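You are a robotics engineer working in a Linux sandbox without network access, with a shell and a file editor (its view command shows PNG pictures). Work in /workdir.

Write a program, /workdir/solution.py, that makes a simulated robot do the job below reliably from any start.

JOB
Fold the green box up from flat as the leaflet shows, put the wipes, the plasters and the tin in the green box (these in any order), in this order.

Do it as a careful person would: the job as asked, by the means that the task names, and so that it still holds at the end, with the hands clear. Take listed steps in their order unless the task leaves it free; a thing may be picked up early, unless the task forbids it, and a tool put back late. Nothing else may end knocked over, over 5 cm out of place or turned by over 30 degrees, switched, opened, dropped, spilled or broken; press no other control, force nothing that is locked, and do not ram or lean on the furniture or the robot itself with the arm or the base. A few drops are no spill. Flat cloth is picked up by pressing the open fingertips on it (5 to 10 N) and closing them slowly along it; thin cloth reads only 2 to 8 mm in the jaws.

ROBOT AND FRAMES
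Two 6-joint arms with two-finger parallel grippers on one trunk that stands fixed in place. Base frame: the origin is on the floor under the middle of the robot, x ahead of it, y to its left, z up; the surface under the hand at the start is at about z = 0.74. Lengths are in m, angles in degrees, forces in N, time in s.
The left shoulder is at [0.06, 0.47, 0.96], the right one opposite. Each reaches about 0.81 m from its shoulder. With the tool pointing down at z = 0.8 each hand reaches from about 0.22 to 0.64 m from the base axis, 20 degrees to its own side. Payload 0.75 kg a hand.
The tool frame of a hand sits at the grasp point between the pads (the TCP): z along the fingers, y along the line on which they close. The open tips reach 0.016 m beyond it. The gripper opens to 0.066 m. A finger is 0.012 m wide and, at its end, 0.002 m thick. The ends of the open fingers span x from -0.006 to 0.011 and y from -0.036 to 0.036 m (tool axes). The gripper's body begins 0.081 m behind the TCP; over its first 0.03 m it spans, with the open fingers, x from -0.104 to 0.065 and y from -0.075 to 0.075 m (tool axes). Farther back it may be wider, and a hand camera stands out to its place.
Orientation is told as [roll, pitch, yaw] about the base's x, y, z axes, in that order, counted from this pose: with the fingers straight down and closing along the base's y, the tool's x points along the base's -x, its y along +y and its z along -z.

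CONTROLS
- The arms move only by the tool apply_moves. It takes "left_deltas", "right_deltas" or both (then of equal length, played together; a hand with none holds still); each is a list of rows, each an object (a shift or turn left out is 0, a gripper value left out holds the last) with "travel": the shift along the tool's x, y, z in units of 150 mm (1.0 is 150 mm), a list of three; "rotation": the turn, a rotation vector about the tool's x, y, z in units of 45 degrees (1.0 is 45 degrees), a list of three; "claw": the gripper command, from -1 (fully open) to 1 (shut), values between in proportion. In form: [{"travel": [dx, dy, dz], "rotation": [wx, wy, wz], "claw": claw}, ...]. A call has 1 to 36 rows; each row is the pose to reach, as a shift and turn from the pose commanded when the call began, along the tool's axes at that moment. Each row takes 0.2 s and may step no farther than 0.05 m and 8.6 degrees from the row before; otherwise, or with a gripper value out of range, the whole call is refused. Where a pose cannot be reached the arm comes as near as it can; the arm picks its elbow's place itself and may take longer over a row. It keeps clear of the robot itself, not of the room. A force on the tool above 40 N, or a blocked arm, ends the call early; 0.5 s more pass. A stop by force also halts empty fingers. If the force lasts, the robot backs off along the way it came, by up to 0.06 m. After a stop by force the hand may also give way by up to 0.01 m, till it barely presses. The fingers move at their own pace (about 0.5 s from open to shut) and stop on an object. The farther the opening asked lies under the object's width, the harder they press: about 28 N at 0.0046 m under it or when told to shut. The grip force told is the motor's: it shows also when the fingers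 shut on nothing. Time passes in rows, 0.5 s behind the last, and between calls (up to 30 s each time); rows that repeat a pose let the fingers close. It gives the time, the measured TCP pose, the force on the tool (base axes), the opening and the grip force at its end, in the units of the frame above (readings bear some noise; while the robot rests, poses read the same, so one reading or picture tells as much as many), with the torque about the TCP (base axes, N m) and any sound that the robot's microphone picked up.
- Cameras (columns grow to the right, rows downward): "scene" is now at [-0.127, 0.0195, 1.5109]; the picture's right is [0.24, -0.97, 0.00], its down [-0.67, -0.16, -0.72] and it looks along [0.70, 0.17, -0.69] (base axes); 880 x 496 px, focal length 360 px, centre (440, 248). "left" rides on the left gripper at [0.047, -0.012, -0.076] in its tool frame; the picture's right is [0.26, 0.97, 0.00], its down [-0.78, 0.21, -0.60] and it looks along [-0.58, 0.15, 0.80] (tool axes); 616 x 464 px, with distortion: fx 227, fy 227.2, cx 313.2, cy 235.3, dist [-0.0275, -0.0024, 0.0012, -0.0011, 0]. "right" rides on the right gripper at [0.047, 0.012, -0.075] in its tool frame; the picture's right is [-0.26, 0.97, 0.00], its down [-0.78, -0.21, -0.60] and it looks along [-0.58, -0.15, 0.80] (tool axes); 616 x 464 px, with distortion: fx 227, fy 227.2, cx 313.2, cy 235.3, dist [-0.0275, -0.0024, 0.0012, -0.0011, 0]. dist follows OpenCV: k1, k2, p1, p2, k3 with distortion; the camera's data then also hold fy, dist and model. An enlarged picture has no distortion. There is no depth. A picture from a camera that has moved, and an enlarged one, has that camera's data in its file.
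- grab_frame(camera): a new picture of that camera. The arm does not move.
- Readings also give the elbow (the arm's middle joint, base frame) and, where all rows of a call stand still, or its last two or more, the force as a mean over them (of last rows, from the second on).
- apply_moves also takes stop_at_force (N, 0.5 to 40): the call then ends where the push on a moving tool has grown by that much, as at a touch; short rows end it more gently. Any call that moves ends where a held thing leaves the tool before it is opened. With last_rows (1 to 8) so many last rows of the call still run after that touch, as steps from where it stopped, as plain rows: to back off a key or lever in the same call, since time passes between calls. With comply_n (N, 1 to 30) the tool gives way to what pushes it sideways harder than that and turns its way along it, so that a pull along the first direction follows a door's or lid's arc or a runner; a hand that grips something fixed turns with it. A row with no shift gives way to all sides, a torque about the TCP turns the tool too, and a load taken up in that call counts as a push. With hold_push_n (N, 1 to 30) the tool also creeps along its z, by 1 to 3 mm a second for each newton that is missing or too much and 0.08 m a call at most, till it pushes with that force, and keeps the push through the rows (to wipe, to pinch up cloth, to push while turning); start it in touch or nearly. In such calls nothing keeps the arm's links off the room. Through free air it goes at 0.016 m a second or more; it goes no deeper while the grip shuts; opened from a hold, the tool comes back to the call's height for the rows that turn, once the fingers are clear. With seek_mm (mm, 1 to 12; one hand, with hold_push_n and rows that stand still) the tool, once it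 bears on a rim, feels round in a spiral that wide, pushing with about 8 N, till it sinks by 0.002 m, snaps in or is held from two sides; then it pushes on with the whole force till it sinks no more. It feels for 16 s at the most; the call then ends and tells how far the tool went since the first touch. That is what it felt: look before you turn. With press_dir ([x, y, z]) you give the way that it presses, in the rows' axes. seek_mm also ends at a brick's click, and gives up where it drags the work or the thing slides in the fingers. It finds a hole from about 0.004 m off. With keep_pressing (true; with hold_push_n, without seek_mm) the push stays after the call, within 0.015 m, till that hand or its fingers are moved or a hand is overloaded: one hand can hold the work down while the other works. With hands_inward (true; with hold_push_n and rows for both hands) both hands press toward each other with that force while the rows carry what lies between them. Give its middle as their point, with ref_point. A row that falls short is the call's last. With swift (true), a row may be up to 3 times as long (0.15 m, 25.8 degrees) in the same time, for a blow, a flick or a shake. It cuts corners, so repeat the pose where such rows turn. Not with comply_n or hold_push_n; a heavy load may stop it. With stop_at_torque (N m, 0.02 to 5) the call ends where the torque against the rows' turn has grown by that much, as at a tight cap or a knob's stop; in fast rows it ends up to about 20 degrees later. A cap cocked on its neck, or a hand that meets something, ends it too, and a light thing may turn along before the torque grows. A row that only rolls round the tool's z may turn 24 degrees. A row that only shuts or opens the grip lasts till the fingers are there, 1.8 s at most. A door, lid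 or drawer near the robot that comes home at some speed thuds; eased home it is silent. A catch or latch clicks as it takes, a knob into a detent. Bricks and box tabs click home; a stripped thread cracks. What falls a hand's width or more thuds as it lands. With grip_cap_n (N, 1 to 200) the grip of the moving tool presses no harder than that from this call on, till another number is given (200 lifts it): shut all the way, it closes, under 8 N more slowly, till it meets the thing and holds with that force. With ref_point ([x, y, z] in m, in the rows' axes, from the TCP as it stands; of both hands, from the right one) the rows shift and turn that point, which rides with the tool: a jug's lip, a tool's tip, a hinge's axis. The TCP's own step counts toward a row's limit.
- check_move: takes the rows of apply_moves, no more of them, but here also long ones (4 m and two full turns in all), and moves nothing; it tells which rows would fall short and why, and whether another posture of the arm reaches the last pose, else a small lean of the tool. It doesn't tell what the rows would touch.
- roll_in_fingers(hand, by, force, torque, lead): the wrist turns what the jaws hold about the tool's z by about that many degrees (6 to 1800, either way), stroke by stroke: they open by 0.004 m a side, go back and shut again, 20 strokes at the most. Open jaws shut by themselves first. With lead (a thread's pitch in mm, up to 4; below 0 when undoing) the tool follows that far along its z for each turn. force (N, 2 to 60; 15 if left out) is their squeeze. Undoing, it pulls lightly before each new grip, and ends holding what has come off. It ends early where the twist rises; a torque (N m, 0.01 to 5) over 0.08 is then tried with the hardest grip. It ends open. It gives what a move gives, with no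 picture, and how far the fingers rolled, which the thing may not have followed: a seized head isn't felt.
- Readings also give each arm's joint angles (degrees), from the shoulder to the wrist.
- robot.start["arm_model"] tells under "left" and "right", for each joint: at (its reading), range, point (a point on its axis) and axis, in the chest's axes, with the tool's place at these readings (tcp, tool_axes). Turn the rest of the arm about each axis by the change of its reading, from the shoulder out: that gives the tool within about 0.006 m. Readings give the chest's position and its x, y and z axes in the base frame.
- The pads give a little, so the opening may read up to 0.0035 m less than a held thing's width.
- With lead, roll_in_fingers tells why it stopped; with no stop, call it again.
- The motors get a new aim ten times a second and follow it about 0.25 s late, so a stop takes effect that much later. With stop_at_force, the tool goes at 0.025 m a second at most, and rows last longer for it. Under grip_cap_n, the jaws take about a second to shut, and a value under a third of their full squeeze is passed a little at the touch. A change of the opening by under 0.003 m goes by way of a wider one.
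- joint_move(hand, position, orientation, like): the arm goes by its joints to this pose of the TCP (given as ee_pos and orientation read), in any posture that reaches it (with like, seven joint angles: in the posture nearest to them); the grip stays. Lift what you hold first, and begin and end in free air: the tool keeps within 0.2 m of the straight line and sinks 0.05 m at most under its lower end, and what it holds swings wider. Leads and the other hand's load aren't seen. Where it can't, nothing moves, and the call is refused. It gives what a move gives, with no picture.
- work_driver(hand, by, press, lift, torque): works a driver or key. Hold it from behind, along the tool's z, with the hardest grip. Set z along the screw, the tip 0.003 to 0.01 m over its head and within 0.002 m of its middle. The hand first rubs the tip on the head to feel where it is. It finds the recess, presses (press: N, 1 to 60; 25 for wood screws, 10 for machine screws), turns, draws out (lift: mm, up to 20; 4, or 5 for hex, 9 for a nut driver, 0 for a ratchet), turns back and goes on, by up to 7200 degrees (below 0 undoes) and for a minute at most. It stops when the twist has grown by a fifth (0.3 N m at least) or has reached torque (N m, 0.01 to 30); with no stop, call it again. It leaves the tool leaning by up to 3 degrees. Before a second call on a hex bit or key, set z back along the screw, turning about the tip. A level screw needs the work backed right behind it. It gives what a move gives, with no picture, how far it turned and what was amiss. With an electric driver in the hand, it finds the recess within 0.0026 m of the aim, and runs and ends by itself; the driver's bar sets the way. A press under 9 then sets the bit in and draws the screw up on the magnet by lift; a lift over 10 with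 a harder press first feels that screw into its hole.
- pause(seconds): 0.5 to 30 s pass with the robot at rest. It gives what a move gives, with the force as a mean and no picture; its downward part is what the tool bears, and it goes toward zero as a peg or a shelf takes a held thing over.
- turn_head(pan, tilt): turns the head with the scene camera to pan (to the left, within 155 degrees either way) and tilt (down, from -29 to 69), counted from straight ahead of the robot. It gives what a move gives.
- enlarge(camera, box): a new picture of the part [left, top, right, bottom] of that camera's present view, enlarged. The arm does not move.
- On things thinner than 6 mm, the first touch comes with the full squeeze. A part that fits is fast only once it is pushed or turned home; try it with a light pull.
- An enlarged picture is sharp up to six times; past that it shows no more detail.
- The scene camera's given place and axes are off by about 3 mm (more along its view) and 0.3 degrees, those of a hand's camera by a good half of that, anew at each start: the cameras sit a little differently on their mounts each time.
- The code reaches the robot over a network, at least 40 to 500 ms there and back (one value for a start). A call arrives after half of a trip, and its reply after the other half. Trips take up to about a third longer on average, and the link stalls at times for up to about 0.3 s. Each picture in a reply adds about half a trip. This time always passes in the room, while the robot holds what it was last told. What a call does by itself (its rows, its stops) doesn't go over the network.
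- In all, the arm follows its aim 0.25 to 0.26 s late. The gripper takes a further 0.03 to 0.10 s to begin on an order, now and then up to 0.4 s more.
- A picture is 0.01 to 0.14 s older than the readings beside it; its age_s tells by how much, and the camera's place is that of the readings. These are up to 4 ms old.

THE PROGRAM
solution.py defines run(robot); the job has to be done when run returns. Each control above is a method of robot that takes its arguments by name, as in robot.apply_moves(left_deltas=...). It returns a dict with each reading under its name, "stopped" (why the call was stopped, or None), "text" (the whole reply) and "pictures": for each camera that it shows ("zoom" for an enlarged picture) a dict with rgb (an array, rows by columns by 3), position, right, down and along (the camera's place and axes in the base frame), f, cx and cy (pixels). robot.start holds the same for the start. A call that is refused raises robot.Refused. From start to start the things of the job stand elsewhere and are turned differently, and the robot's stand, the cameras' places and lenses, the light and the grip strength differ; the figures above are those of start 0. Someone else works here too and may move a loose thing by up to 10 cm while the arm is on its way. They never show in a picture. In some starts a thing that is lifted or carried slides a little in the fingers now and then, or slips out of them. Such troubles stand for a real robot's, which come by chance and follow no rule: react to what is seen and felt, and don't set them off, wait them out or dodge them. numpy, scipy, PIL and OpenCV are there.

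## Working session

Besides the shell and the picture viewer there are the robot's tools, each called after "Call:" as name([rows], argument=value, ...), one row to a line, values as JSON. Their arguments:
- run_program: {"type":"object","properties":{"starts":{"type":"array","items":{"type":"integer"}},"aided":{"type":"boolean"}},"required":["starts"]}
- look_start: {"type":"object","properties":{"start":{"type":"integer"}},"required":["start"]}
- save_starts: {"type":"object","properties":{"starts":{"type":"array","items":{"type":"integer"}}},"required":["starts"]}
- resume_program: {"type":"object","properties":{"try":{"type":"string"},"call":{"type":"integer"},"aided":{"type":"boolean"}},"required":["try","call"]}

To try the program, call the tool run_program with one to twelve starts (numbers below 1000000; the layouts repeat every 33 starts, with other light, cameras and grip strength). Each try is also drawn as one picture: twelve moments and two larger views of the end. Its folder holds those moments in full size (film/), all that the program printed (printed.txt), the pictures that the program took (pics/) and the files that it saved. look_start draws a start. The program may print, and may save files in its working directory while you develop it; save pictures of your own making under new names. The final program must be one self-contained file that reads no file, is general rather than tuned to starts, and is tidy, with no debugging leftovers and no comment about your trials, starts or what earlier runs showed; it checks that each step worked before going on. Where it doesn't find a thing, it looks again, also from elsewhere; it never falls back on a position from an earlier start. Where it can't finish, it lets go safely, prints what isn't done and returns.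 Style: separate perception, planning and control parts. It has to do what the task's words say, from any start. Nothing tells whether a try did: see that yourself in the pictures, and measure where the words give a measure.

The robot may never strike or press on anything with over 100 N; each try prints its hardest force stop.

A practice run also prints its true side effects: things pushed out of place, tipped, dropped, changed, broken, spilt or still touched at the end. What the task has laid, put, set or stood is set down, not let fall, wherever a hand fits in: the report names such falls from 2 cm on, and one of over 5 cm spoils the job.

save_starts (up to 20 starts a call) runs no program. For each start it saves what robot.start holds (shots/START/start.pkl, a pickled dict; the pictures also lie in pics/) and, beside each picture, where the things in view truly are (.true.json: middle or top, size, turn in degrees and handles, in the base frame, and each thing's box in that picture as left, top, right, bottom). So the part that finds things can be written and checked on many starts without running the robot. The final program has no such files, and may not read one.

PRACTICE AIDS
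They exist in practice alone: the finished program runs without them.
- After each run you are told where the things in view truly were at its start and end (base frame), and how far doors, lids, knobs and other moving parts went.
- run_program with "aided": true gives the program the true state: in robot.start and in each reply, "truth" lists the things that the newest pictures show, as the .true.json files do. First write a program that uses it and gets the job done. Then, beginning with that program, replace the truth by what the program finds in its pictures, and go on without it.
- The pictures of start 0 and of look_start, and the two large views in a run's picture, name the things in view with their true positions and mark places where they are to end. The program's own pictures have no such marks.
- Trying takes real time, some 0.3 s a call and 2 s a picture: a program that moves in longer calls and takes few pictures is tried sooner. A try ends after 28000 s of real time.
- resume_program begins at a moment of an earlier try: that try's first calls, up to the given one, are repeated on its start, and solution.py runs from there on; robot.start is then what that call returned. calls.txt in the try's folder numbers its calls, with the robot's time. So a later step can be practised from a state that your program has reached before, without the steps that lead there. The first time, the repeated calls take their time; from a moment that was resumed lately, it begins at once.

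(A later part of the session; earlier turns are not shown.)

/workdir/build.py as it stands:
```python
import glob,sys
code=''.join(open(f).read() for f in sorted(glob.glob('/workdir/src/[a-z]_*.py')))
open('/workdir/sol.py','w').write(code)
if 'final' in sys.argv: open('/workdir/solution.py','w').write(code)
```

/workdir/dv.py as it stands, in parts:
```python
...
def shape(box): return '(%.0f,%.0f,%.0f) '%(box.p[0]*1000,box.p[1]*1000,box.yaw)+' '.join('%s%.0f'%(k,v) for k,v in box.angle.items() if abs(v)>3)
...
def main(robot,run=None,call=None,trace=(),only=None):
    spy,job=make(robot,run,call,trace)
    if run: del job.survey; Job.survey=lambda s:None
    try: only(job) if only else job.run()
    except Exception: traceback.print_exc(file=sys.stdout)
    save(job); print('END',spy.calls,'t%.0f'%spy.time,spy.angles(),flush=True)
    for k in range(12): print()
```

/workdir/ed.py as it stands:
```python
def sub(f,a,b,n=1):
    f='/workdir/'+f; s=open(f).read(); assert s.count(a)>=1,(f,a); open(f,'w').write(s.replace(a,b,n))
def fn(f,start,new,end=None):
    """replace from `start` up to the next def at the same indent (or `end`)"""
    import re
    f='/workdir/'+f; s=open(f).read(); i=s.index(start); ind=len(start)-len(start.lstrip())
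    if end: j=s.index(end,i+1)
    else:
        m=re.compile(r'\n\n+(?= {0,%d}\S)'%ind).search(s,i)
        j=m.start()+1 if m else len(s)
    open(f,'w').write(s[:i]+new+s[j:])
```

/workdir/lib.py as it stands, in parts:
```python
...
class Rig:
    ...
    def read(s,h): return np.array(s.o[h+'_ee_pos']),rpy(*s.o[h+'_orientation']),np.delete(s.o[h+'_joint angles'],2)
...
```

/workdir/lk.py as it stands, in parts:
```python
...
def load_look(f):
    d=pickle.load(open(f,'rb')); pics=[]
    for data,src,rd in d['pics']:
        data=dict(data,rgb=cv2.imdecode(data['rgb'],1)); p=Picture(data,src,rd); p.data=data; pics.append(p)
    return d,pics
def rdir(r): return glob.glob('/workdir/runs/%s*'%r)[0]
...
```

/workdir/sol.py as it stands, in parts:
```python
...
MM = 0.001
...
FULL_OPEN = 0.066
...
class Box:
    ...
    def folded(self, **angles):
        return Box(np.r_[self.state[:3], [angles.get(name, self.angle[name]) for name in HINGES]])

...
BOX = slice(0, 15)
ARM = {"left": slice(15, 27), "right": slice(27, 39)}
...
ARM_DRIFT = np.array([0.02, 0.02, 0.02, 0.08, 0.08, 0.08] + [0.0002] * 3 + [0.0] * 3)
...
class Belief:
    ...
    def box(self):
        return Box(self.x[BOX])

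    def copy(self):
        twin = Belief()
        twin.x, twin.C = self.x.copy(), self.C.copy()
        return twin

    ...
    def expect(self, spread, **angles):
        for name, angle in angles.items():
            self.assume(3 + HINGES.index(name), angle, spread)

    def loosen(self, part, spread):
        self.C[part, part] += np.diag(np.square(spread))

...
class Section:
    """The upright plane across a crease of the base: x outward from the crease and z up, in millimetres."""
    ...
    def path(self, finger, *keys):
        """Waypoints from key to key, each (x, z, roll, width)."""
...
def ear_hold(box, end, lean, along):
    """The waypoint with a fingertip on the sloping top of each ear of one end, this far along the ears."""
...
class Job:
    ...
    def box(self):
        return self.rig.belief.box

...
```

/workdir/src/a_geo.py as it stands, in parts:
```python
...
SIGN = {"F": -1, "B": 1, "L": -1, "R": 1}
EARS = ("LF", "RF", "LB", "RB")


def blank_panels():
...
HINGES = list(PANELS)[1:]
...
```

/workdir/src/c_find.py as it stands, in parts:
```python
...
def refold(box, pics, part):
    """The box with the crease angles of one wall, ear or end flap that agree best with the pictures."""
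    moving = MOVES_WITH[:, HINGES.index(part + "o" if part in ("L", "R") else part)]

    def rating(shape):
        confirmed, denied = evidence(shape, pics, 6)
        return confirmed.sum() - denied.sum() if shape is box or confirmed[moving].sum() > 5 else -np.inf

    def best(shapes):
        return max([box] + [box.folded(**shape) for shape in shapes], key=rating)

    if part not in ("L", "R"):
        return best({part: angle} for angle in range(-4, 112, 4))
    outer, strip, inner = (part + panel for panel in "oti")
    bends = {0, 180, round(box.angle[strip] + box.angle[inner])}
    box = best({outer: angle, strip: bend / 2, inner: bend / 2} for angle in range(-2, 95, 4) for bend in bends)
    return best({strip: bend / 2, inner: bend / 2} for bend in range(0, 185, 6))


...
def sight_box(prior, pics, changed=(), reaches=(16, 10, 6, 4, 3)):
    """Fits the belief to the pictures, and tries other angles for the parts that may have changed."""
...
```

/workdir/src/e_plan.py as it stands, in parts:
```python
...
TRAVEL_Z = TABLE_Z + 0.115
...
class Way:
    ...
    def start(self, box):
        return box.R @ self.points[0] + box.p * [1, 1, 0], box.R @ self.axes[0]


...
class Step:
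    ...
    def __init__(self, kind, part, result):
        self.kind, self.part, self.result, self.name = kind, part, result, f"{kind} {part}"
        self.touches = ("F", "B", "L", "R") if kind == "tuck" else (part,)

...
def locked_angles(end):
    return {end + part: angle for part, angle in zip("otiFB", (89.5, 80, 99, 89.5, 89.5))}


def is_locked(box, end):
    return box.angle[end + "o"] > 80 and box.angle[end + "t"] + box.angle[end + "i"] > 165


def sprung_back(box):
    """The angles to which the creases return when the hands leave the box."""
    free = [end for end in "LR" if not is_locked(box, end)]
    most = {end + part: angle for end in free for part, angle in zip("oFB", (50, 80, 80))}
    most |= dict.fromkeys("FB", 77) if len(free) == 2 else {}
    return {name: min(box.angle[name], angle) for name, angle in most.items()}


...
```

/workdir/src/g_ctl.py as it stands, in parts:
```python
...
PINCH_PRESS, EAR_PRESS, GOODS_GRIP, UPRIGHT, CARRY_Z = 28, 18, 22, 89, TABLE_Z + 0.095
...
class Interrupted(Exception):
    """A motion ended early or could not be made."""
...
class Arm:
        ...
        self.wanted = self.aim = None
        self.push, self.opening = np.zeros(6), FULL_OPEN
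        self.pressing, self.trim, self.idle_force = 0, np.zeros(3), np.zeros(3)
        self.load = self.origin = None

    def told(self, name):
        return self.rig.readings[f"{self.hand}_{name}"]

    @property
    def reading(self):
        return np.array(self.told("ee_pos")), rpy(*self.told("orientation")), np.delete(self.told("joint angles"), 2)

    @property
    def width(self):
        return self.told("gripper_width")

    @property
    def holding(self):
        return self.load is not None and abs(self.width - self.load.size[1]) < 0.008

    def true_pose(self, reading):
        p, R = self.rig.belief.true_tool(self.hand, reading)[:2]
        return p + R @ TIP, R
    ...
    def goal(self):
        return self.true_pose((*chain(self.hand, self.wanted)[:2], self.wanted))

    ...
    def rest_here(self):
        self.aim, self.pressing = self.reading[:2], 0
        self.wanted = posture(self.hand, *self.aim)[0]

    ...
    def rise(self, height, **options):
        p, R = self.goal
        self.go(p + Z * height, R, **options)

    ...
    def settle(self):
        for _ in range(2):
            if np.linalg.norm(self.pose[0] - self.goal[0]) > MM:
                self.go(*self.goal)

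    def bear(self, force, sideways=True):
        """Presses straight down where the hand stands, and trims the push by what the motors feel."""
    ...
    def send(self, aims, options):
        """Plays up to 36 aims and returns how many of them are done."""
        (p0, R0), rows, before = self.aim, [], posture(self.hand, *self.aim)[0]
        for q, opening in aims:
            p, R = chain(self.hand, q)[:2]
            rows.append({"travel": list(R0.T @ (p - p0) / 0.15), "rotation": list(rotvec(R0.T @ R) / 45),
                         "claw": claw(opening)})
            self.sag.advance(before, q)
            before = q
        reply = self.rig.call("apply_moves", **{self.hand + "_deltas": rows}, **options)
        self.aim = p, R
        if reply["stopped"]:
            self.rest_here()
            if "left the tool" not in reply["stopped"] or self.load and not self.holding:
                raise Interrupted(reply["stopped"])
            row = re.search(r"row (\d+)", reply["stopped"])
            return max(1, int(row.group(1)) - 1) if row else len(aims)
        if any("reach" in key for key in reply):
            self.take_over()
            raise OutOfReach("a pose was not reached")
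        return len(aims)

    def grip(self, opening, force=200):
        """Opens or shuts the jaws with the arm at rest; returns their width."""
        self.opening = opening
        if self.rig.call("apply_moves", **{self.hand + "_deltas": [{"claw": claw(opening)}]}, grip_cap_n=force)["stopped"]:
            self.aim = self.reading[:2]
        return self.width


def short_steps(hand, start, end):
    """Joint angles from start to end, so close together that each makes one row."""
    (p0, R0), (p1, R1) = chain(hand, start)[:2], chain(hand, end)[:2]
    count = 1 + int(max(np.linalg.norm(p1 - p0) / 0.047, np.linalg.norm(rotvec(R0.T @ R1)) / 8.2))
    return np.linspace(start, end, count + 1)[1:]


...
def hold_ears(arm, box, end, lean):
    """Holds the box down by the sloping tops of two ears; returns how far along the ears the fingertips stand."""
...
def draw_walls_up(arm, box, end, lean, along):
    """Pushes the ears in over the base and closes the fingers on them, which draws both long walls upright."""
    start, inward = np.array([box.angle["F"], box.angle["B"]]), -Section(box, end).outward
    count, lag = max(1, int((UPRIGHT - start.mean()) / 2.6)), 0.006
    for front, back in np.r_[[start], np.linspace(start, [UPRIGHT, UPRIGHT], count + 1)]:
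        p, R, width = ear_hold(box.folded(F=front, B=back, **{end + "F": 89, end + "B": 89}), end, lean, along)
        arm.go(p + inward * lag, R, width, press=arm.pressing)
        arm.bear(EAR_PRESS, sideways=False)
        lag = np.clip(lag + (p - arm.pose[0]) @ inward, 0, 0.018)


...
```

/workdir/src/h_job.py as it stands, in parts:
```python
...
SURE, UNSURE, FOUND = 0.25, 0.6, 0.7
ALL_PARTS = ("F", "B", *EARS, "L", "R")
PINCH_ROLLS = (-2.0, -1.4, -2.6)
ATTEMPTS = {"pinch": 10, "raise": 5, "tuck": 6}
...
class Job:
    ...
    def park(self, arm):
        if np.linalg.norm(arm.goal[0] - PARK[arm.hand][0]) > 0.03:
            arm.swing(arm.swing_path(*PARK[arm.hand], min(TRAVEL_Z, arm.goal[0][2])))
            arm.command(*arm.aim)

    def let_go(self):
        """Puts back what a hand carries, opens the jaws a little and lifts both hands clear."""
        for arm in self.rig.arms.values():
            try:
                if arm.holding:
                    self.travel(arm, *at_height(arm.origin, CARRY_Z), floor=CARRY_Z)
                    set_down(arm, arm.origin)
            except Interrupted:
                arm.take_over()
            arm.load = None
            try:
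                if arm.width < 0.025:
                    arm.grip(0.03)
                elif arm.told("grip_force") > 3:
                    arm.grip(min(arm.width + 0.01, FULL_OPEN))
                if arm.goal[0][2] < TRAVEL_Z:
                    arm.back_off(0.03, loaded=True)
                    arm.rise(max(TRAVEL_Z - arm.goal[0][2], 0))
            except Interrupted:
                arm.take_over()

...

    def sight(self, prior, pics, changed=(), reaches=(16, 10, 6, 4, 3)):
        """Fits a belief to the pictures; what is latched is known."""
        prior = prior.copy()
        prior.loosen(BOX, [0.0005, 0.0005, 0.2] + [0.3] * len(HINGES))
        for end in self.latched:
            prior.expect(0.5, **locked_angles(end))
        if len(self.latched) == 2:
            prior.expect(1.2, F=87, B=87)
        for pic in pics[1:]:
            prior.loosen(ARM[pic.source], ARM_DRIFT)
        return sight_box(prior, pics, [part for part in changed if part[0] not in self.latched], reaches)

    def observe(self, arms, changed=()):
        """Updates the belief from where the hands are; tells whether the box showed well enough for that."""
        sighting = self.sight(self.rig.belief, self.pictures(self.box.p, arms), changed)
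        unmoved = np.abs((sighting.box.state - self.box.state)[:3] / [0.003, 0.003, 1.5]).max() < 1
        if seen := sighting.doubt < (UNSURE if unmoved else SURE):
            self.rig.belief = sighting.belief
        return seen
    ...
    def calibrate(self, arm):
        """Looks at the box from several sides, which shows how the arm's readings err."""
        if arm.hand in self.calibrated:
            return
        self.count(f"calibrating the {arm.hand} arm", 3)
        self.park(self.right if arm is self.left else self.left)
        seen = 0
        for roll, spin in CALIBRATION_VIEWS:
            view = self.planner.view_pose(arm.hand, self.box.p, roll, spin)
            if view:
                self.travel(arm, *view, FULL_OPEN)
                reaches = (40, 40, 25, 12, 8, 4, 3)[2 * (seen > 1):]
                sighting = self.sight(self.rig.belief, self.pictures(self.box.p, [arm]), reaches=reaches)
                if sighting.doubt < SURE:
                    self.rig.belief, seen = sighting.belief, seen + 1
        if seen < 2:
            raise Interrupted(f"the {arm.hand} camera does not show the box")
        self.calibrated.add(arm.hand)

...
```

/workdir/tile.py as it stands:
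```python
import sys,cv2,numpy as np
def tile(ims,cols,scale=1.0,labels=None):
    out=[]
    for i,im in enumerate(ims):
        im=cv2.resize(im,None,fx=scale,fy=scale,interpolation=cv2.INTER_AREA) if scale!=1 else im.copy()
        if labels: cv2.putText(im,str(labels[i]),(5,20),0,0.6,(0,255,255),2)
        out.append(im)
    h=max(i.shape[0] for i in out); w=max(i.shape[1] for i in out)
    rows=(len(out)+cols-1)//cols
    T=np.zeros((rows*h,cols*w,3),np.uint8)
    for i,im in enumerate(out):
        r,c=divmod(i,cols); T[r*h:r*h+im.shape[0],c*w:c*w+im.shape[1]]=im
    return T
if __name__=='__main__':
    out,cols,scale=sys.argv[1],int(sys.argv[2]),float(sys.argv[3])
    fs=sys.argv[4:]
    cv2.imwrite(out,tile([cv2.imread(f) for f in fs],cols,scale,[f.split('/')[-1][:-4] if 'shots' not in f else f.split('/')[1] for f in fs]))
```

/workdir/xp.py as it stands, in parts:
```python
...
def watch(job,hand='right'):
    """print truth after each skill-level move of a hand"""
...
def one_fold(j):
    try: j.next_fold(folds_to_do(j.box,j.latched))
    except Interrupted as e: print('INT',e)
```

```bash
cd /workdir && cat runs/076_start20/printed.txt | grep -v '^$' ; ls runs/076_start20 runs/076_start20/pics | head -60; cat lk.py
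```

```text
320 t0 tuck R {'lean': 30} | (366,188,89) F71 LF75 RF76 B75 LB73 RB76 Lo44 Ro44
   see 325 sr s341 d0.05 err 0.4 6.2 -0.3 Li+3
   see 328 sr s311 d0.06 L err 0.3 6.1 -0.4 Li+3 Ri+3
   see 331 sr s250 d0.08 err 0.3 6.0 -0.4 Ri+3
   see 334 sr s357 d0.06 err 0.1 6.0 -0.4 Ri+3
  calib right [ 0.6  0.  -0.3 -3.1  1.  -1.7  0.2  6.6 -0.7  0.1  0.1  0.2]
   see 339 slr s401 d0.06 err 0.2 5.8 -0.4 Ri+3
   348 bear w65 x15 z56 (goal 10 57) F16/5 (366,188,88 T4) F73 LF74 RF76 B75 LB70 RB76? Lo42 Ro44
   350 lift_flap w65 x16 z55 (goal 10 57) F16/4 (367,189,89 T4) F74 LF71 RF91 B75? LB68 RB91 Lo37 Ro91 Rt5 Ri4
   352 bear w58 x2 z55 (goal -8 58) F19/6 (370,196,90 T4) F75 LF79 RF105 B75? LB80 RB108 Lo34 Ro94 Rt7 Ri4
   353 bear w58 x-3 z56 (goal -13 58) F18/7 (370,196,90 T4) F74 LF86 RF105 B75? LB87 RB108 Lo34 Ro94 Rt7 Ri4
   354 bear w52 x-3 z55 (goal -13 56) F18/6 (370,195,90 T4) F77 LF87 RF107 B75? LB87 RB111 Lo34 Ro94 Rt8 Ri4
   355 bear w48 x-3 z53 (goal -12 55) F17/5 (370,195,90 T4) F80 LF87 RF107 B75? LB87 RB111 Lo34 Ro93 Rt10 Ri4
   356 bear w43 x-4 z51 (goal -11 53) F18/2 (370,194,90 T4) F83 LF89 RF104 B75? LB89 RB107 Lo34 Ro92 Rt10 Ri5
   357 bear w38 x-2 z50 (goal -10 51) F18/3 (370,193,90 T4) F86 LF89 RF91 B75? LB88 RB91 Lo34 Ro90 Rt10 Ri5
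   358 bear w33 x-2 z47 (goal -10 49) F19/2 (370,192,90 T4) F90 LF90 RF90 B75? LB88 RB90 Lo34 Ro90 Rt8 Ri5
   359 bear w33 x-4 z48 (goal -11 47) F19/3 (370,192,90 T4) F89 LF92 RF90 B75? LB91 RB90 Lo34 Ro90 Rt8 Ri5
   see 362 slr s153 d0.40 R LF err 1.9 3.3 -2.6 F-6 LF-8 RF-6 B+16 RB-4 Li-3 Ri-8
   365 push_flap_over w29 x-3 z45 (goal -11 47) F17/1 (371,192,89) F92 LF90 RF90 B75? LB88 RB90 Lo34 Ro90 Rt68 Ri10
   380 roll_flap w28 x-4 z44 (goal -11 47) F17/-2 (372,188,89) F92 LF96 RF88 B92? LB93 RB88 Lo35 Ro52 Rt39 Ri65
   see 385 slr s220 d0.37 LB LF B err -0.5 5.3 -0.5 F-16 LF+12 RF+9 B+11 LB+13 RB+16 Ro-3
   see 396 sl s208 d0.35 RF B err -0.2 4.2 -0.5 RF+15 B+7 RB+18 Ro-16 Ri+65
   see 396 sl s247 d0.22 RF RB B err -0.2 5.0 -0.5 RF+13 B+6 RB+19 Ro-13 Ri+63
   see 396 sl s14 d0.97 RF LF L B LB R err -1.3 -14.4 -0.4 RF+13 B+11 LB+6 RB+13 Lo+10 Li+7 Ro+28 Ri+41
   see 396 sl s233 d0.16 RB err -0.3 5.0 -0.5 RF+19 RB+20 Ro+47 Ri+77
   see 396 sl s25 d0.91 L LF RB B err 19.8 -4.3 -0.4 F+22 RF+13 B+9 LB+8 RB+13 Lo-21 Li+45 Ro+39 Ri+77
END 396 t525 (372,188,89) F76 LF76 RF77 B75 LB74 RB77 Lo35 Ro52 Rt39 Ri65
runs/076_start20:
calls.txt
film
film.png
looks
pics
printed.txt
solution.py
st
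things

runs/076_start20/pics:
361_left.json
361_left.png
362_scene.json
362_scene.png
366_zoom.json
366_zoom.png
367_right.json
367_right.png
369_zoom.json
369_zoom.png
370_right.json
370_right.png
372_zoom.json
372_zoom.png
373_right.json
373_right.png
375_zoom.json
375_zoom.png
376_right.json
376_right.png
380_zoom.json
380_zoom.png
381_left.json
381_left.png
382_right.json
382_right.png
383_zoom.json
383_zoom.png
404_zoom.json
404_zoom.png
405_left.json
405_left.png
406_right.json
406_right.png
407_zoom.json
407_zoom.png
428_zoom.json
428_zoom.png
429_left.json
429_left.png
430_right.json
430_right.png
438_scene.json
438_scene.png
439_zoom.json
439_zoom.png
441_left.json
441_left.png
"""replay saved looks: lk.py show run call... | lk.py all run..."""
from dv import *
def load_look(f):
    d=pickle.load(open(f,'rb')); pics=[]
    for data,src,rd in d['pics']:
        data=dict(data,rgb=cv2.imdecode(data['rgb'],1)); p=Picture(data,src,rd); p.data=data; pics.append(p)
    return d,pics
def rdir(r): return glob.glob('/workdir/runs/%s*'%r)[0]
if __name__=='__main__':
  if sys.argv[1]=='show':
    ims=[];labs=[]
    for a in sys.argv[2:]:
        r,c=a.split(':'); d,pics=load_look(rdir(r)+'/looks/%s.pkl'%c); s=sight_box(d['prior'],pics,d['changed'],d['reaches'] or (16,10,6,4,3))
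        print(a,'s%.0f d%.2f'%(s.score,s.doubt),s.wrong,errors(s.box,d['T']))
        for p in pics: s.belief.locate(p); ims.append(draw(p,s.box)); labs.append(a)
    cv2.imwrite('v/a.png',tile(ims,4 if len(ims)>4 else 2,0.75 if len(ims)>4 else 1,labs))
  else:
    for r in sys.argv[2:]:
        out=[]
        for f in sorted(glob.glob(rdir(r)+'/looks/*.pkl'),key=lambda f:int(os.path.basename(f)[:-4])):
            d,pics=load_look(f); pr=d['prior']; t=true_box(d['T']); 
            if abs(wrap(pr.x[2]-t.yaw))>90:
                sw=str.maketrans('FBLR','BFRL'); t=Box(np.r_[t.state[:2],t.yaw+180,[t.angle[h.translate(sw)] for h in HINGES]])
            for k,h in enumerate(HINGES):
                if abs(pr.x[3+k]-t.angle[h])>12 and h not in d['changed'] and h[0] not in d['changed']: pr.x[3+k]=t.angle[h]
            s=sight_box(pr,pics,d['changed'],d['reaches'] or (16,10,6,4,3)); e=errors(s.box,d['T']).split()[4:]
            out.append('%s:%.2f%s'%(os.path.basename(f)[:-4],s.doubt,'['+' '.join(e)+']' if e else ''))
        print(r,' '.join(out))
```

```bash
cd /workdir && python3 lk.py show 076:362 076:385
```

```text
076:362 s153 d0.40 {'R', 'LF'} err 1.9 3.3 -2.6 F-6 LF-8 RF-6 B+16 RB-4 Li-3 Ri-8
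076:385 s220 d0.37 {'LB', 'LF', 'B'} err -0.5 5.3 -0.5 F-16 LF+12 RF+9 B+11 LB+13 RB+16 Ro-3
```

View /workdir/v/a.png

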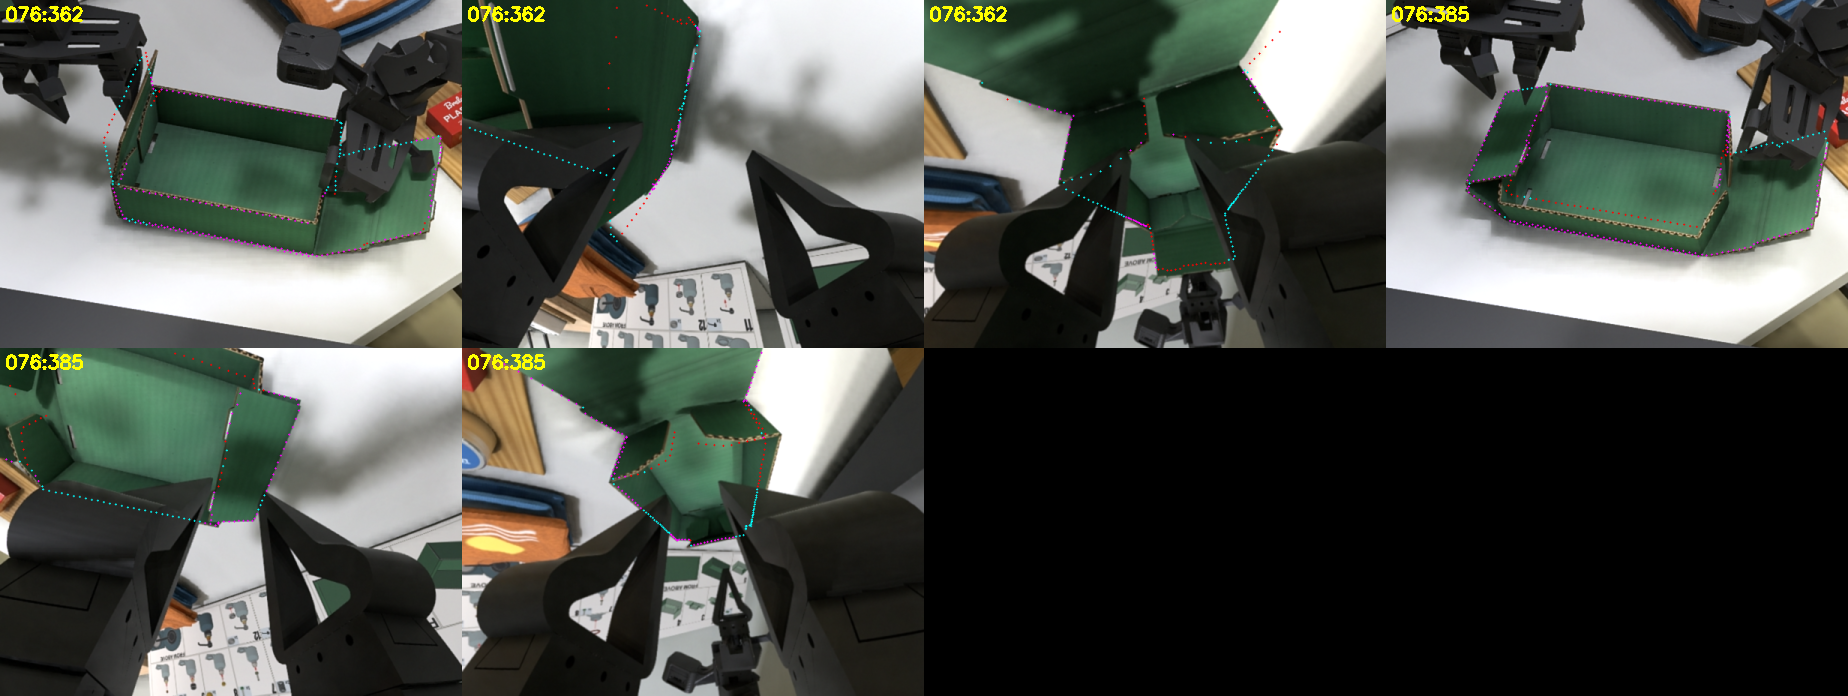

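```bash
cd /workdir && cat > e1.py <<'EOF'
from ed import *
fn('src/g_ctl.py','def hold_ears(','''def hold_ears(arm, box, end, lean):
    """Lands on the sloping tops of two ears and swings them in over the base, pressing harder as they go.

    Returns how far along the ears the fingertips stand.
    """
    along = next((u for u in range(42, 52) if ear_hold(box, end, lean, u)[2] < FULL_OPEN - MM), 52)
    p, R, width = ear_hold(box, end, lean, along)
    arm.go(p + Z * 0.008, R, min(width, FULL_OPEN))
    arm.settle()
    arm.go(p, R, loaded=True)
    ears = [end + wall for wall in "FB"]
    for angles, force in zip(np.linspace([box.angle[ear] for ear in ears], [93, 93], 5), (5, 7, 9, 11, 12)):
        p, R, width = ear_hold(box.folded(**dict(zip(ears, angles))), end, lean, along)
        arm.go(p - Section(box, end).outward * force * MM / 3, R, min(width, FULL_OPEN), press=force)
    arm.bear(EAR_PRESS - 6, sideways=False)
    return along
''')
EOF
python3 e1.py && python3 build.py && cat > solution.py <<'EOF'
import sys; sys.path.insert(0,'/workdir')
import dv,xp,sol
def go(j): xp.watch(j); xp.one_fold(j)
def run(robot): dv.main(robot,'068_start20',319,only=go,trace=('tuck',))
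EOF
```

```text
(no output)
```

Call:
resume_program(try="068_start20", call=319, aided=true)

```text
start 20: the program ran to its end; ended at 508 s after 69 calls; force stops 0; side effects: none; picture: runs/077_start20/film.png
truly, at the start (base frame, m): green box middle [0.281, 0.18, 0.741], turned -8.0 degrees; wipes middle [0.438, -0.088, 0.762], turned -49.0 degrees; green box inside top [0.282, 0.183, 0.743], turned -8.0 degrees; plasters middle [0.495, -0.031, 0.759], turned -45.0 degrees; tin middle [0.551, 0.025, 0.761], turned -45.0 degrees; green box front wall middle [0.269, 0.09, 0.741], turned to 0.0 degrees (shut 90.0, open 0.0); green box right front ear middle [0.39, 0.074, 0.741], turned to 0.0 degrees (shut 90.0, open 0.0); green box back wall middle [0.294, 0.269, 0.741], turned to 0.0 degrees (shut 90.0, open 0.0); green box right outer wall middle [0.408, 0.161, 0.741], turned to 0.0 degrees (shut 90.0, open 0.0); green box right back ear middle [0.415, 0.25, 0.741], turned to 0.0 degrees (shut 90.0, open 0.0); green box left outer wall middle [0.155, 0.198, 0.741], turned to 0.0 degrees (shut 90.0, open 0.0); small bamboo board middle [0.498, -0.028, 0.743], turned -45.0 degrees; green box right wall top middle [0.44, 0.157, 0.741], turned to 0.0 degrees (shut 90.0, open 0.0); green box left front ear middle [0.148, 0.109, 0.741], turned to 0.0 degrees (shut 90.0, open 0.0); green box left back ear middle [0.173, 0.285, 0.741], turned to 0.0 degrees (shut 90.0, open 0.0); green box right inner wall middle [0.471, 0.152, 0.741], turned to 0.0 degrees (shut 90.0, open 0.0)
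truly, at the end (base frame, m): green box middle [0.37, 0.186, 0.741], turned 87.0 degrees; wipes middle [0.438, -0.088, 0.762], turned -49.0 degrees; green box inside top [0.366, 0.187, 0.743], turned 87.0 degrees; plasters middle [0.495, -0.031, 0.759], turned -45.0 degrees; tin middle [0.551, 0.025, 0.761], turned -45.0 degrees; green box left inner wall middle [0.361, 0.021, 0.806], turned to 1.1 degrees (shut 90.0, open 0.0); green box right wall top middle [0.375, 0.281, 0.8], turned to 80.1 degrees (shut 90.0, open 0.0); green box left wall top middle [0.362, 0.043, 0.783], turned to 1.1 degrees (shut 90.0, open 0.0); green box right inner wall middle [0.374, 0.278, 0.772], turned to 99.1 degrees (shut 90.0, open 0.0); green box right outer wall middle [0.375, 0.285, 0.771], turned to 89.6 degrees (shut 90.0, open 0.0); green box left outer wall middle [0.363, 0.067, 0.761], turned to 42.7 degrees (shut 90.0, open 0.0); green box left front ear middle [0.398, 0.088, 0.769], turned to 87.0 degrees (shut 90.0, open 0.0); green box right front ear middle [0.408, 0.28, 0.769], turned to 89.6 degrees (shut 90.0, open 0.0); green box left back ear middle [0.331, 0.092, 0.769], turned to 87.5 degrees (shut 90.0, open 0.0); green box front wall middle [0.431, 0.183, 0.771], turned to 90.7 degrees (shut 90.0, open 0.0); green box back wall middle [0.309, 0.19, 0.771], turned to 91.2 degrees (shut 90.0, open 0.0)
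truly, parts that move: green box front wall turns from 90 (shut) to 0 (open) degrees: 0 at the start, 0 to 91.3 on the way, 90.7 at the end; green box right front ear turns from 90 (shut) to 0 (open) degrees: 0 at the start, 0 to 91.5 on the way, 89.6 at the end; green box back wall turns from 90 (shut) to 0 (open) degrees: 0 at the start, 0 to 91.2 on the way, 91.2 at the end; green box right outer wall turns from 90 (shut) to 0 (open) degrees: 0 at the start, 0 to 90.7 on the way, 89.6 at the end; green box right back ear turns from 90 (shut) to 0 (open) degrees: 0 at the start, 0 to 91.3 on the way, 89.6 at the end; green box left outer wall turns from 90 (shut) to 0 (open) degrees: 0 at the start, 0 to 43.6 on the way, 42.7 at the end; green box right wall top turns from 90 (shut) to 0 (open) degrees: 0 at the start, 0 to 98.7 on the way, 80.1 at the end; green box left front ear turns from 90 (shut) to 0 (open) degrees: 0 at the start, 0 to 102.6 on the way, 87 at the end

     . 366 l w65.7 g0 F [0.6, 2.5, 3.3] (367,188,88) F91 LF98 RF90 B76? LB94 RB90 Lo43 Ro90 Rt64 Ri11
     . 367 l w45.5 g0 F [-1.9, 0.5, 2.0] (367,188,88) F91 LF98 RF90 B76? LB94 RB90 Lo43 Ro90 Rt65 Ri11
   367 push_flap_over w29 x-4 z44 (goal -8 47) F14/1 (367,188,88) F91 LF98 RF90 B76? LB94 RB90 Lo43 Ro90 Rt65 Ri11
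     . 368 l w45.9 g0 F [-2.0, 0.2, 3.8] (367,188,88) F91 LF98 RF90 B76? LB94 RB90 Lo43 Ro90 Rt69 Ri19
     . 369 l w42.2 g0 F [-2.8, 2.4, 4.5] (367,188,88) F91 LF98 RF90 B76? LB94 RB90 Lo43 Ro90 Rt72 Ri37
     . 370 l w35.3 g2 F [-3.1, 1.9, 3.4] (367,188,88) F91 LF99 RF90 B76? LB94 RB90 Lo43 Ro90 Rt77 Ri50
     . 371 l w37.0 g1 F [-1.0, 1.0, 3.9] (367,188,88) F91 LF99 RF90 B76? LB95 RB90 Lo43 Ro90 Rt88 Ri49
     . 372 l w36.9 g1 F [-1.0, 1.3, 2.2] (367,188,88) F91 LF99 RF90 B76? LB95 RB90 Lo43 Ro90 Rt97 Ri48
     . 373 l w29.9 g0 F [0.6, -0.3, 1.8] (367,187,88) F91 LF100 RF90 B76? LB95 RB90 Lo43 Ro90 Rt99 Ri58
     . 374 l w24.1 g11 F [3.5, -3.3, -3.5] (367,187,88) F91 LF100 RF90 B76? LB95 RB90 Lo43 Ro89 Rt97 Ri64
     . 375 l w19.6 g16 F [2.5, -2.8, -2.0] (366,187,88) F91 LF100 RF90 B76? LB96 RB90 Lo43 Ro89 Rt84 Ri82
  !! stop 376 stopped in row 2 (left hand): the held thing left the tool; the commanded pose is now the measured one r[ 3.  7. 18.]
     . 376 l w15.1 g0 F [-0.2, 0.4, 0.8] (366,187,88) F91 LF101 RF90 B76? LB97 RB90 Lo43 Ro90 Rt70 Ri109
     . 377 l w12.0 g0 F [0.0, 0.7, -2.0] (366,187,88) F91 LF101 RF90 B76? LB97 RB90 Lo43 Ro90 Rt70 Ri109
     . 378 l w9.5 g3 F [0.3, -0.2, -0.6] (366,187,88) F91 LF101 RF90 B76? LB97 RB90 Lo43 Ro90 Rt73 Ri107
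     . 379 l w9.5 g4 F [-3.0, 2.4, 4.5] (369,186,87) F91 LF102 RF90 B76? LB98 RB90 Lo43 Ro90 Rt80 Ri101
  !! 380 [('heard', 'click, click')]
     . 380 l w9.5 g4 F [0.8, 0.4, 6.3] (369,185,87) F91 LF103 RF90 B76? LB98 RB90 Lo43 Ro90 Rt80 Ri100
     . 381 l w16.3 g0 F [-1.0, 0.8, -0.7] (369,185,87) F91 LF102 RF90 B76? LB98 RB90 Lo43 Ro90 Rt80 Ri99
     . 382 l w30.1 g0 F [0.3, 0.0, 0.7] (369,186,87) F91 LF102 RF90 B76? LB97 RB90 Lo43 Ro90 Rt80 Ri99
     . 383 l w30.1 g0 F [0.6, -1.0, -2.0] (370,186,87) F91 LF101 RF90 B91 LB96 RB90? Lo43 Ro90 Rt80 Ri99
   383 roll_flap w31 x-5 z46 (goal -8 47) F1/1 (370,186,87) F91 LF101 RF90 B91 LB96 RB90? Lo43 Ro90 Rt80 Ri99
     . 384 r w31.0 g0 F [2.3, 4.2, -0.8] (370,186,87) F91 LF87 RF90 B91? LB88 RB90 Lo43 Ro90 Rt80 Ri99
   see 388 slr s437 d0.06 err -1.0 5.7 0.0 
END 388 t508 (370,186,87) F91 LF87 RF90 B91? LB88 RB90 Lo43 Ro90 Rt80 Ri99
```

```bash
cd /workdir && grep -v '^$' runs/077_start20/printed.txt | head -42 | cut -c1-170
```

```text
320 t0 tuck R {'lean': 30} | (366,188,89) F71 LF75 RF76 B75 LB73 RB76 Lo44 Ro44
     . 321 l w29.9 g0 F [1.7, 0.1, 0.3] (366,188,89) F71? LF75? RF76 B75 LB73? RB76 Lo44? Ro44
     . 323 r w66.1 g0 F [-2.0, -3.3, 0.0] (366,188,89) F71 LF75 RF76 B75 LB73 RB76 Lo44 Ro44
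   see 325 sr s341 d0.05 err 0.4 6.2 -0.3 Li+3
     . 326 r w66.1 g0 F [2.5, 1.7, -1.4] (366,188,89) F71 LF75 RF76? B75 LB73 RB76? Lo44 Ro44?
   see 328 sr s309 d0.07 L err 0.3 6.1 -0.4 Li+3 Ri+3
     . 329 r w66.1 g0 F [-0.5, 4.9, -1.1] (366,188,89) F71 LF75 RF76? B75 LB73 RB76 Lo44 Ro44
   see 331 sr s250 d0.08 err 0.3 6.0 -0.4 Ri+3
     . 332 r w66.1 g0 F [-2.9, -3.6, -0.5] (366,188,89) F71 LF75 RF76 B75 LB73 RB76 Lo44 Ro44
   see 334 sr s357 d0.06 err 0.1 6.0 -0.4 Ri+3
  calib right [ 0.7  0.  -0.3 -3.1  1.  -1.7  0.4  6.6 -0.5  0.1  0.1  0.2]
     . 335 l w29.9 g0 F [0.0, 0.6, 1.1] (366,188,89) F71? LF75 RF76 B75 LB73 RB76 Lo44 Ro44
     . 336 r w66.1 g0 F [1.0, 0.3, 0.7] (366,188,89) F71 LF75 RF76 B75 LB73 RB76? Lo44 Ro44
   see 339 slr s399 d0.06 err 0.1 5.8 -0.4 Ri+3
     . 341 r w66.1 g0 F [-0.2, 0.5, 1.1] (366,188,89) F71 LF75 RF76 B75 LB73 RB76? Lo44 Ro44
     . 342 r w66.1 g0 F [0.9, 1.4, -1.1] (366,188,89) F71 LF75 RF76 B75 LB73 RB76? Lo44 Ro44
     . 343 r w66.1 g0 F [2.8, 4.1, -1.2] (366,188,89) F71 LF75 RF76 B75 LB73 RB76? Lo44 Ro44
     . 344 r w66.1 g0 F [-1.1, 0.7, 1.7] (366,188,89) F71 LF75 RF76 B75 LB73 RB76? Lo44 Ro44
     . 345 r w65.6 g0 F [-2.0, -3.0, 8.0] (366,188,89) F71 LF74 RF76 B75 LB72 RB76? Lo44 Ro44
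     . 346 r w60.9 g0 F [-3.2, -4.9, 8.8] (366,188,89) F73 LF80 RF76 B76 LB78 RB76? Lo43 Ro44
     . 347 r w60.8 g0 F [-3.1, -4.9, 9.9] (366,188,89) F73 LF87 RF76 B75 LB84 RB76? Lo43 Ro44
     . 348 r w60.8 g0 F [-3.0, -3.2, 12.4] (366,188,89) F72 LF93 RF76 B75 LB90 RB76? Lo43 Ro44
     . 349 r w60.9 g0 F [-2.1, -2.4, 10.7] (366,188,89) F72 LF100 RF76 B76 LB96 RB76? Lo43 Ro44
   349 bear w61 x-6 z56 (goal -10 58) F11/2 (366,188,89) F72 LF100 RF76 B76 LB96 RB76? Lo43 Ro44
     . 350 l w66.0 g0 F [1.3, 0.2, -0.3] (366,188,89) F72 LF100 RF76 B76 LB96 RB76? Lo43 Ro44
     . 351 l w65.5 g0 F [-3.5, 2.3, 1.6] (366,188,89) F72 LF100 RF92 B76? LB97 RB91 Lo43 Ro91 Rt10 Ri6
   351 lift_flap w61 x-6 z56 (goal -10 58) F10/1 (366,188,89) F72 LF100 RF92 B76? LB97 RB91 Lo43 Ro91 Rt10 Ri6
     . 352 r w60.9 g0 F [-1.1, -2.0, 10.6] (366,188,88) F72 LF100 RF92 B76? LB97 RB91 Lo43 Ro91 Rt10 Ri6
     . 353 r w60.5 g0 F [-1.3, -1.6, 16.0] (366,188,88) F72 LF100 RF92 B76? LB97 RB91 Lo43 Ro91 Rt10 Ri6
   353 bear w60 x-7 z56 (goal -8 58) F16/2 (366,188,88) F72 LF100 RF92 B76? LB97 RB91 Lo43 Ro91 Rt10 Ri6
     . 354 r w60.5 g0 F [2.7, 3.9, 15.3] (366,188,88) F72 LF99 RF92 B76? LB96 RB91 Lo43 Ro91 Rt10 Ri6
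   354 bear w60 x-5 z56 (goal -4 58) F15/-4 (366,188,88) F72 LF99 RF92 B76? LB96 RB91 Lo43 Ro91 Rt10 Ri6
     . 355 r w53.3 g0 F [2.4, 2.5, 14.0] (366,188,88) F76 LF96 RF91 B76? LB92 RB91 Lo43 Ro91 Rt10 Ri6
     . 356 r w53.2 g0 F [-1.8, -1.9, 15.6] (366,188,88) F76 LF94 RF91 B76? LB91 RB91 Lo43 Ro91 Rt10 Ri6
   356 bear w53 x-1 z54 (goal -2 56) F16/2 (366,188,88) F76 LF94 RF91 B76? LB91 RB91 Lo43 Ro91 Rt10 Ri6
     . 357 r w48.6 g0 F [-2.1, -2.3, 15.3] (366,188,88) F79 LF94 RF91 B76? LB90 RB91 Lo43 Ro91 Rt10 Ri6
   357 bear w49 x-0 z53 (goal -4 55) F15/2 (366,188,88) F79 LF94 RF91 B76? LB90 RB91 Lo43 Ro91 Rt10 Ri6
     . 358 r w42.8 g0 F [-2.1, -2.6, 16.2] (366,188,88) F82 LF96 RF90 B76? LB93 RB90 Lo43 Ro90 Rt11 Ri6
   358 bear w43 x-2 z50 (goal -6 53) F16/3 (366,188,88) F82 LF96 RF90 B76? LB93 RB90 Lo43 Ro90 Rt11 Ri6
     . 359 r w38.0 g0 F [-0.8, -2.6, 16.1] (366,188,88) F86 LF97 RF90 B76? LB93 RB90 Lo43 Ro90 Rt11 Ri6
   359 bear w38 x-2 z49 (goal -6 51) F16/3 (366,188,88) F86 LF97 RF90 B76? LB93 RB90 Lo43 Ro90 Rt11 Ri6
     . 360 r w33.1 g0 F [-0.7, -1.0, 16.1] (367,188,88) F88 LF96 RF90 B76? LB93 RB90 Lo43 Ro90 Rt11 Ri6
```

```bash
cd /workdir && cat > e1.py <<'EOF'
from ed import *
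G='src/g_ctl.py'; J='src/h_job.py'; P='src/e_plan.py'
sub(G,'outward * force * MM / 3,','outward * force * MM / 6,')
sub(G,'int((UPRIGHT - start.mean()) / 2.6)), 0.006','int((UPRIGHT - start.mean()) / 2.6)), 0.003')
sub(G,'''        if reply["stopped"]:
            self.rest_here()
            if "left the tool" not in reply["stopped"] or self.load and not self.holding:
                raise Interrupted(reply["stopped"])
''','''        if reply["stopped"]:
            self.rest_here()
            self.partner.hold_on()
            if "left the tool" not in reply["stopped"] or self.load and not self.holding:
                raise Interrupted(reply["stopped"])
''')
sub(G,'''            self.aim = self.reading[:2]
        return self.width
''','''            self.aim = self.reading[:2]
            self.partner.hold_on()
        return self.width

    def hold_on(self):
        """A stop leaves both hands aiming where they stand; this takes up a press again."""
        self.aim = self.reading[:2]
        if self.pressing:
            self.go(*self.goal, press=self.pressing)
''')
sub(G,'''    @property
    def reading(self):
''','''    @property
    def partner(self):
        return next(arm for arm in self.rig.arms.values() if arm is not self)

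    @property
    def reading(self):
''')
s=open(J).read().replace('self.park(self.right if arm is self.left else self.left)','self.park(arm.partner)'); open(J,'w').write(s)
sub(J,'''                    arm.rise(max(TRAVEL_Z - arm.goal[0][2], 0))
''','''                    arm.rise(max(TRAVEL_Z - arm.goal[0][2], 0))
                    arm.rise(0.02)
''')
fn(J,'    def sight(','''    def sight(self, prior, pics, changed=(), reaches=(16, 10, 6, 4, 3)):
        """Fits a belief to the pictures; what is latched is known, an end that has not clicked may have sprung out."""
        prior = prior.copy()
        prior.loosen(BOX, [0.0005, 0.0005, 0.2] + [0.3] * len(HINGES))
        for end in self.latched:
            prior.expect(0.5, **locked_angles(end))
        if len(self.latched) == 2:
            prior.expect(1.2, F=87, B=87)
        for pic in pics[1:]:
            prior.loosen(ARM[pic.source], ARM_DRIFT)
        priors, changed = [prior], [part for part in changed if part[0] not in self.latched]
        for end in "LR":
            if end in changed and is_locked(prior.box, end):
                curled = prior.box.folded(**curled_angles(end))
                priors.append(prior.copy())
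                priors[-1].expect(6, **curled_angles(end) | sprung_back(curled))
        return max((sight_box(prior, pics, changed, reaches) for prior in priors), key=lambda sighting: sighting.score)
''')
sub(P,'''def is_locked(box, end):''','''def curled_angles(end):
    return {end + part: angle for part, angle in zip("oti", (50, 39, 65))}


def is_locked(box, end):''')
sub(P,'zip("oFB", (50, 80, 80))}','zip("oFB", (50, 79, 79))}')
sub('src/c_find.py','bends = {0, 180, round','bends = {0, 105, 180, round')
sub(P,'self.touches = ("F", "B", "L", "R") if kind == "tuck" else (part,)','self.touches = ALL_PARTS if kind == "tuck" else (part,)')
sub(J,'ALL_PARTS = ("F", "B", *EARS, "L", "R")\n','')
sub('src/a_geo.py','EARS = ("LF", "RF", "LB", "RB")\n','EARS = ("LF", "RF", "LB", "RB")\nALL_PARTS = ("F", "B", *EARS, "L", "R")\n')
EOF
python3 e1.py && python3 build.py && cat > t4.py <<'EOF'
from lk import *
class Fake(Job):
    latched=[]
    def __init__(s): pass
for a in sys.argv[1:]:
    r,c=a.split(':'); d,pics=load_look(rdir(r)+'/looks/%s.pkl'%c); t=time.time()
    pr=d['prior']; print('prior',shape(pr.box),d['changed'])
    s=Fake().sight(pr,pics,d['changed']); print(a,'s%.0f d%.2f'%(s.score,s.doubt),s.wrong,shape(s.box),'%.1fs'%(time.time()-t))
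EOF
python3 t4.py 076:385 076:396 077:388
```

```text
prior (366,194,89) F86 LF85 RF90 B86 LB85 RB90 Lo42 Ro90 Rt80 Ri99 ['R', 'L']
076:385 s380 d0.05 set() (372,194,89) F77 LF76 RF83 B75 LB73 RB77 Lo34 Ro51 Rt43 Ri61 7.9s
prior (389,185,89) F86 LF80 RF90 B86 LB80 RB90 Lo42 Ro90 Rt80 Ri99 ['R', 'L']
076:396 s79 d0.72 {'LF', 'B', 'L', 'LB', 'R'} (392,188,89) F97 LF70 RF92 B89 LB78 RB92 Lo11 Lt23 Li23 Ro8 Rt54 Ri52 8.2s
prior (366,193,88) F86 LF85 RF90 B86 LB85 RB90 Lo43 Ro90 Rt80 Ri99 ['R', 'L']
077:388 s437 d0.06 set() (369,192,87) F91 LF87 RF89 B91 LB88 RB90 Lo43 Ro88 Rt91 Ri89 7.8s
```

```bash
cd /workdir && cp stub.py solution.py && cat stub.py
```

```text
import sys; sys.path.insert(0,'/workdir')
import dv,sol
def run(robot): dv.main(robot)
```

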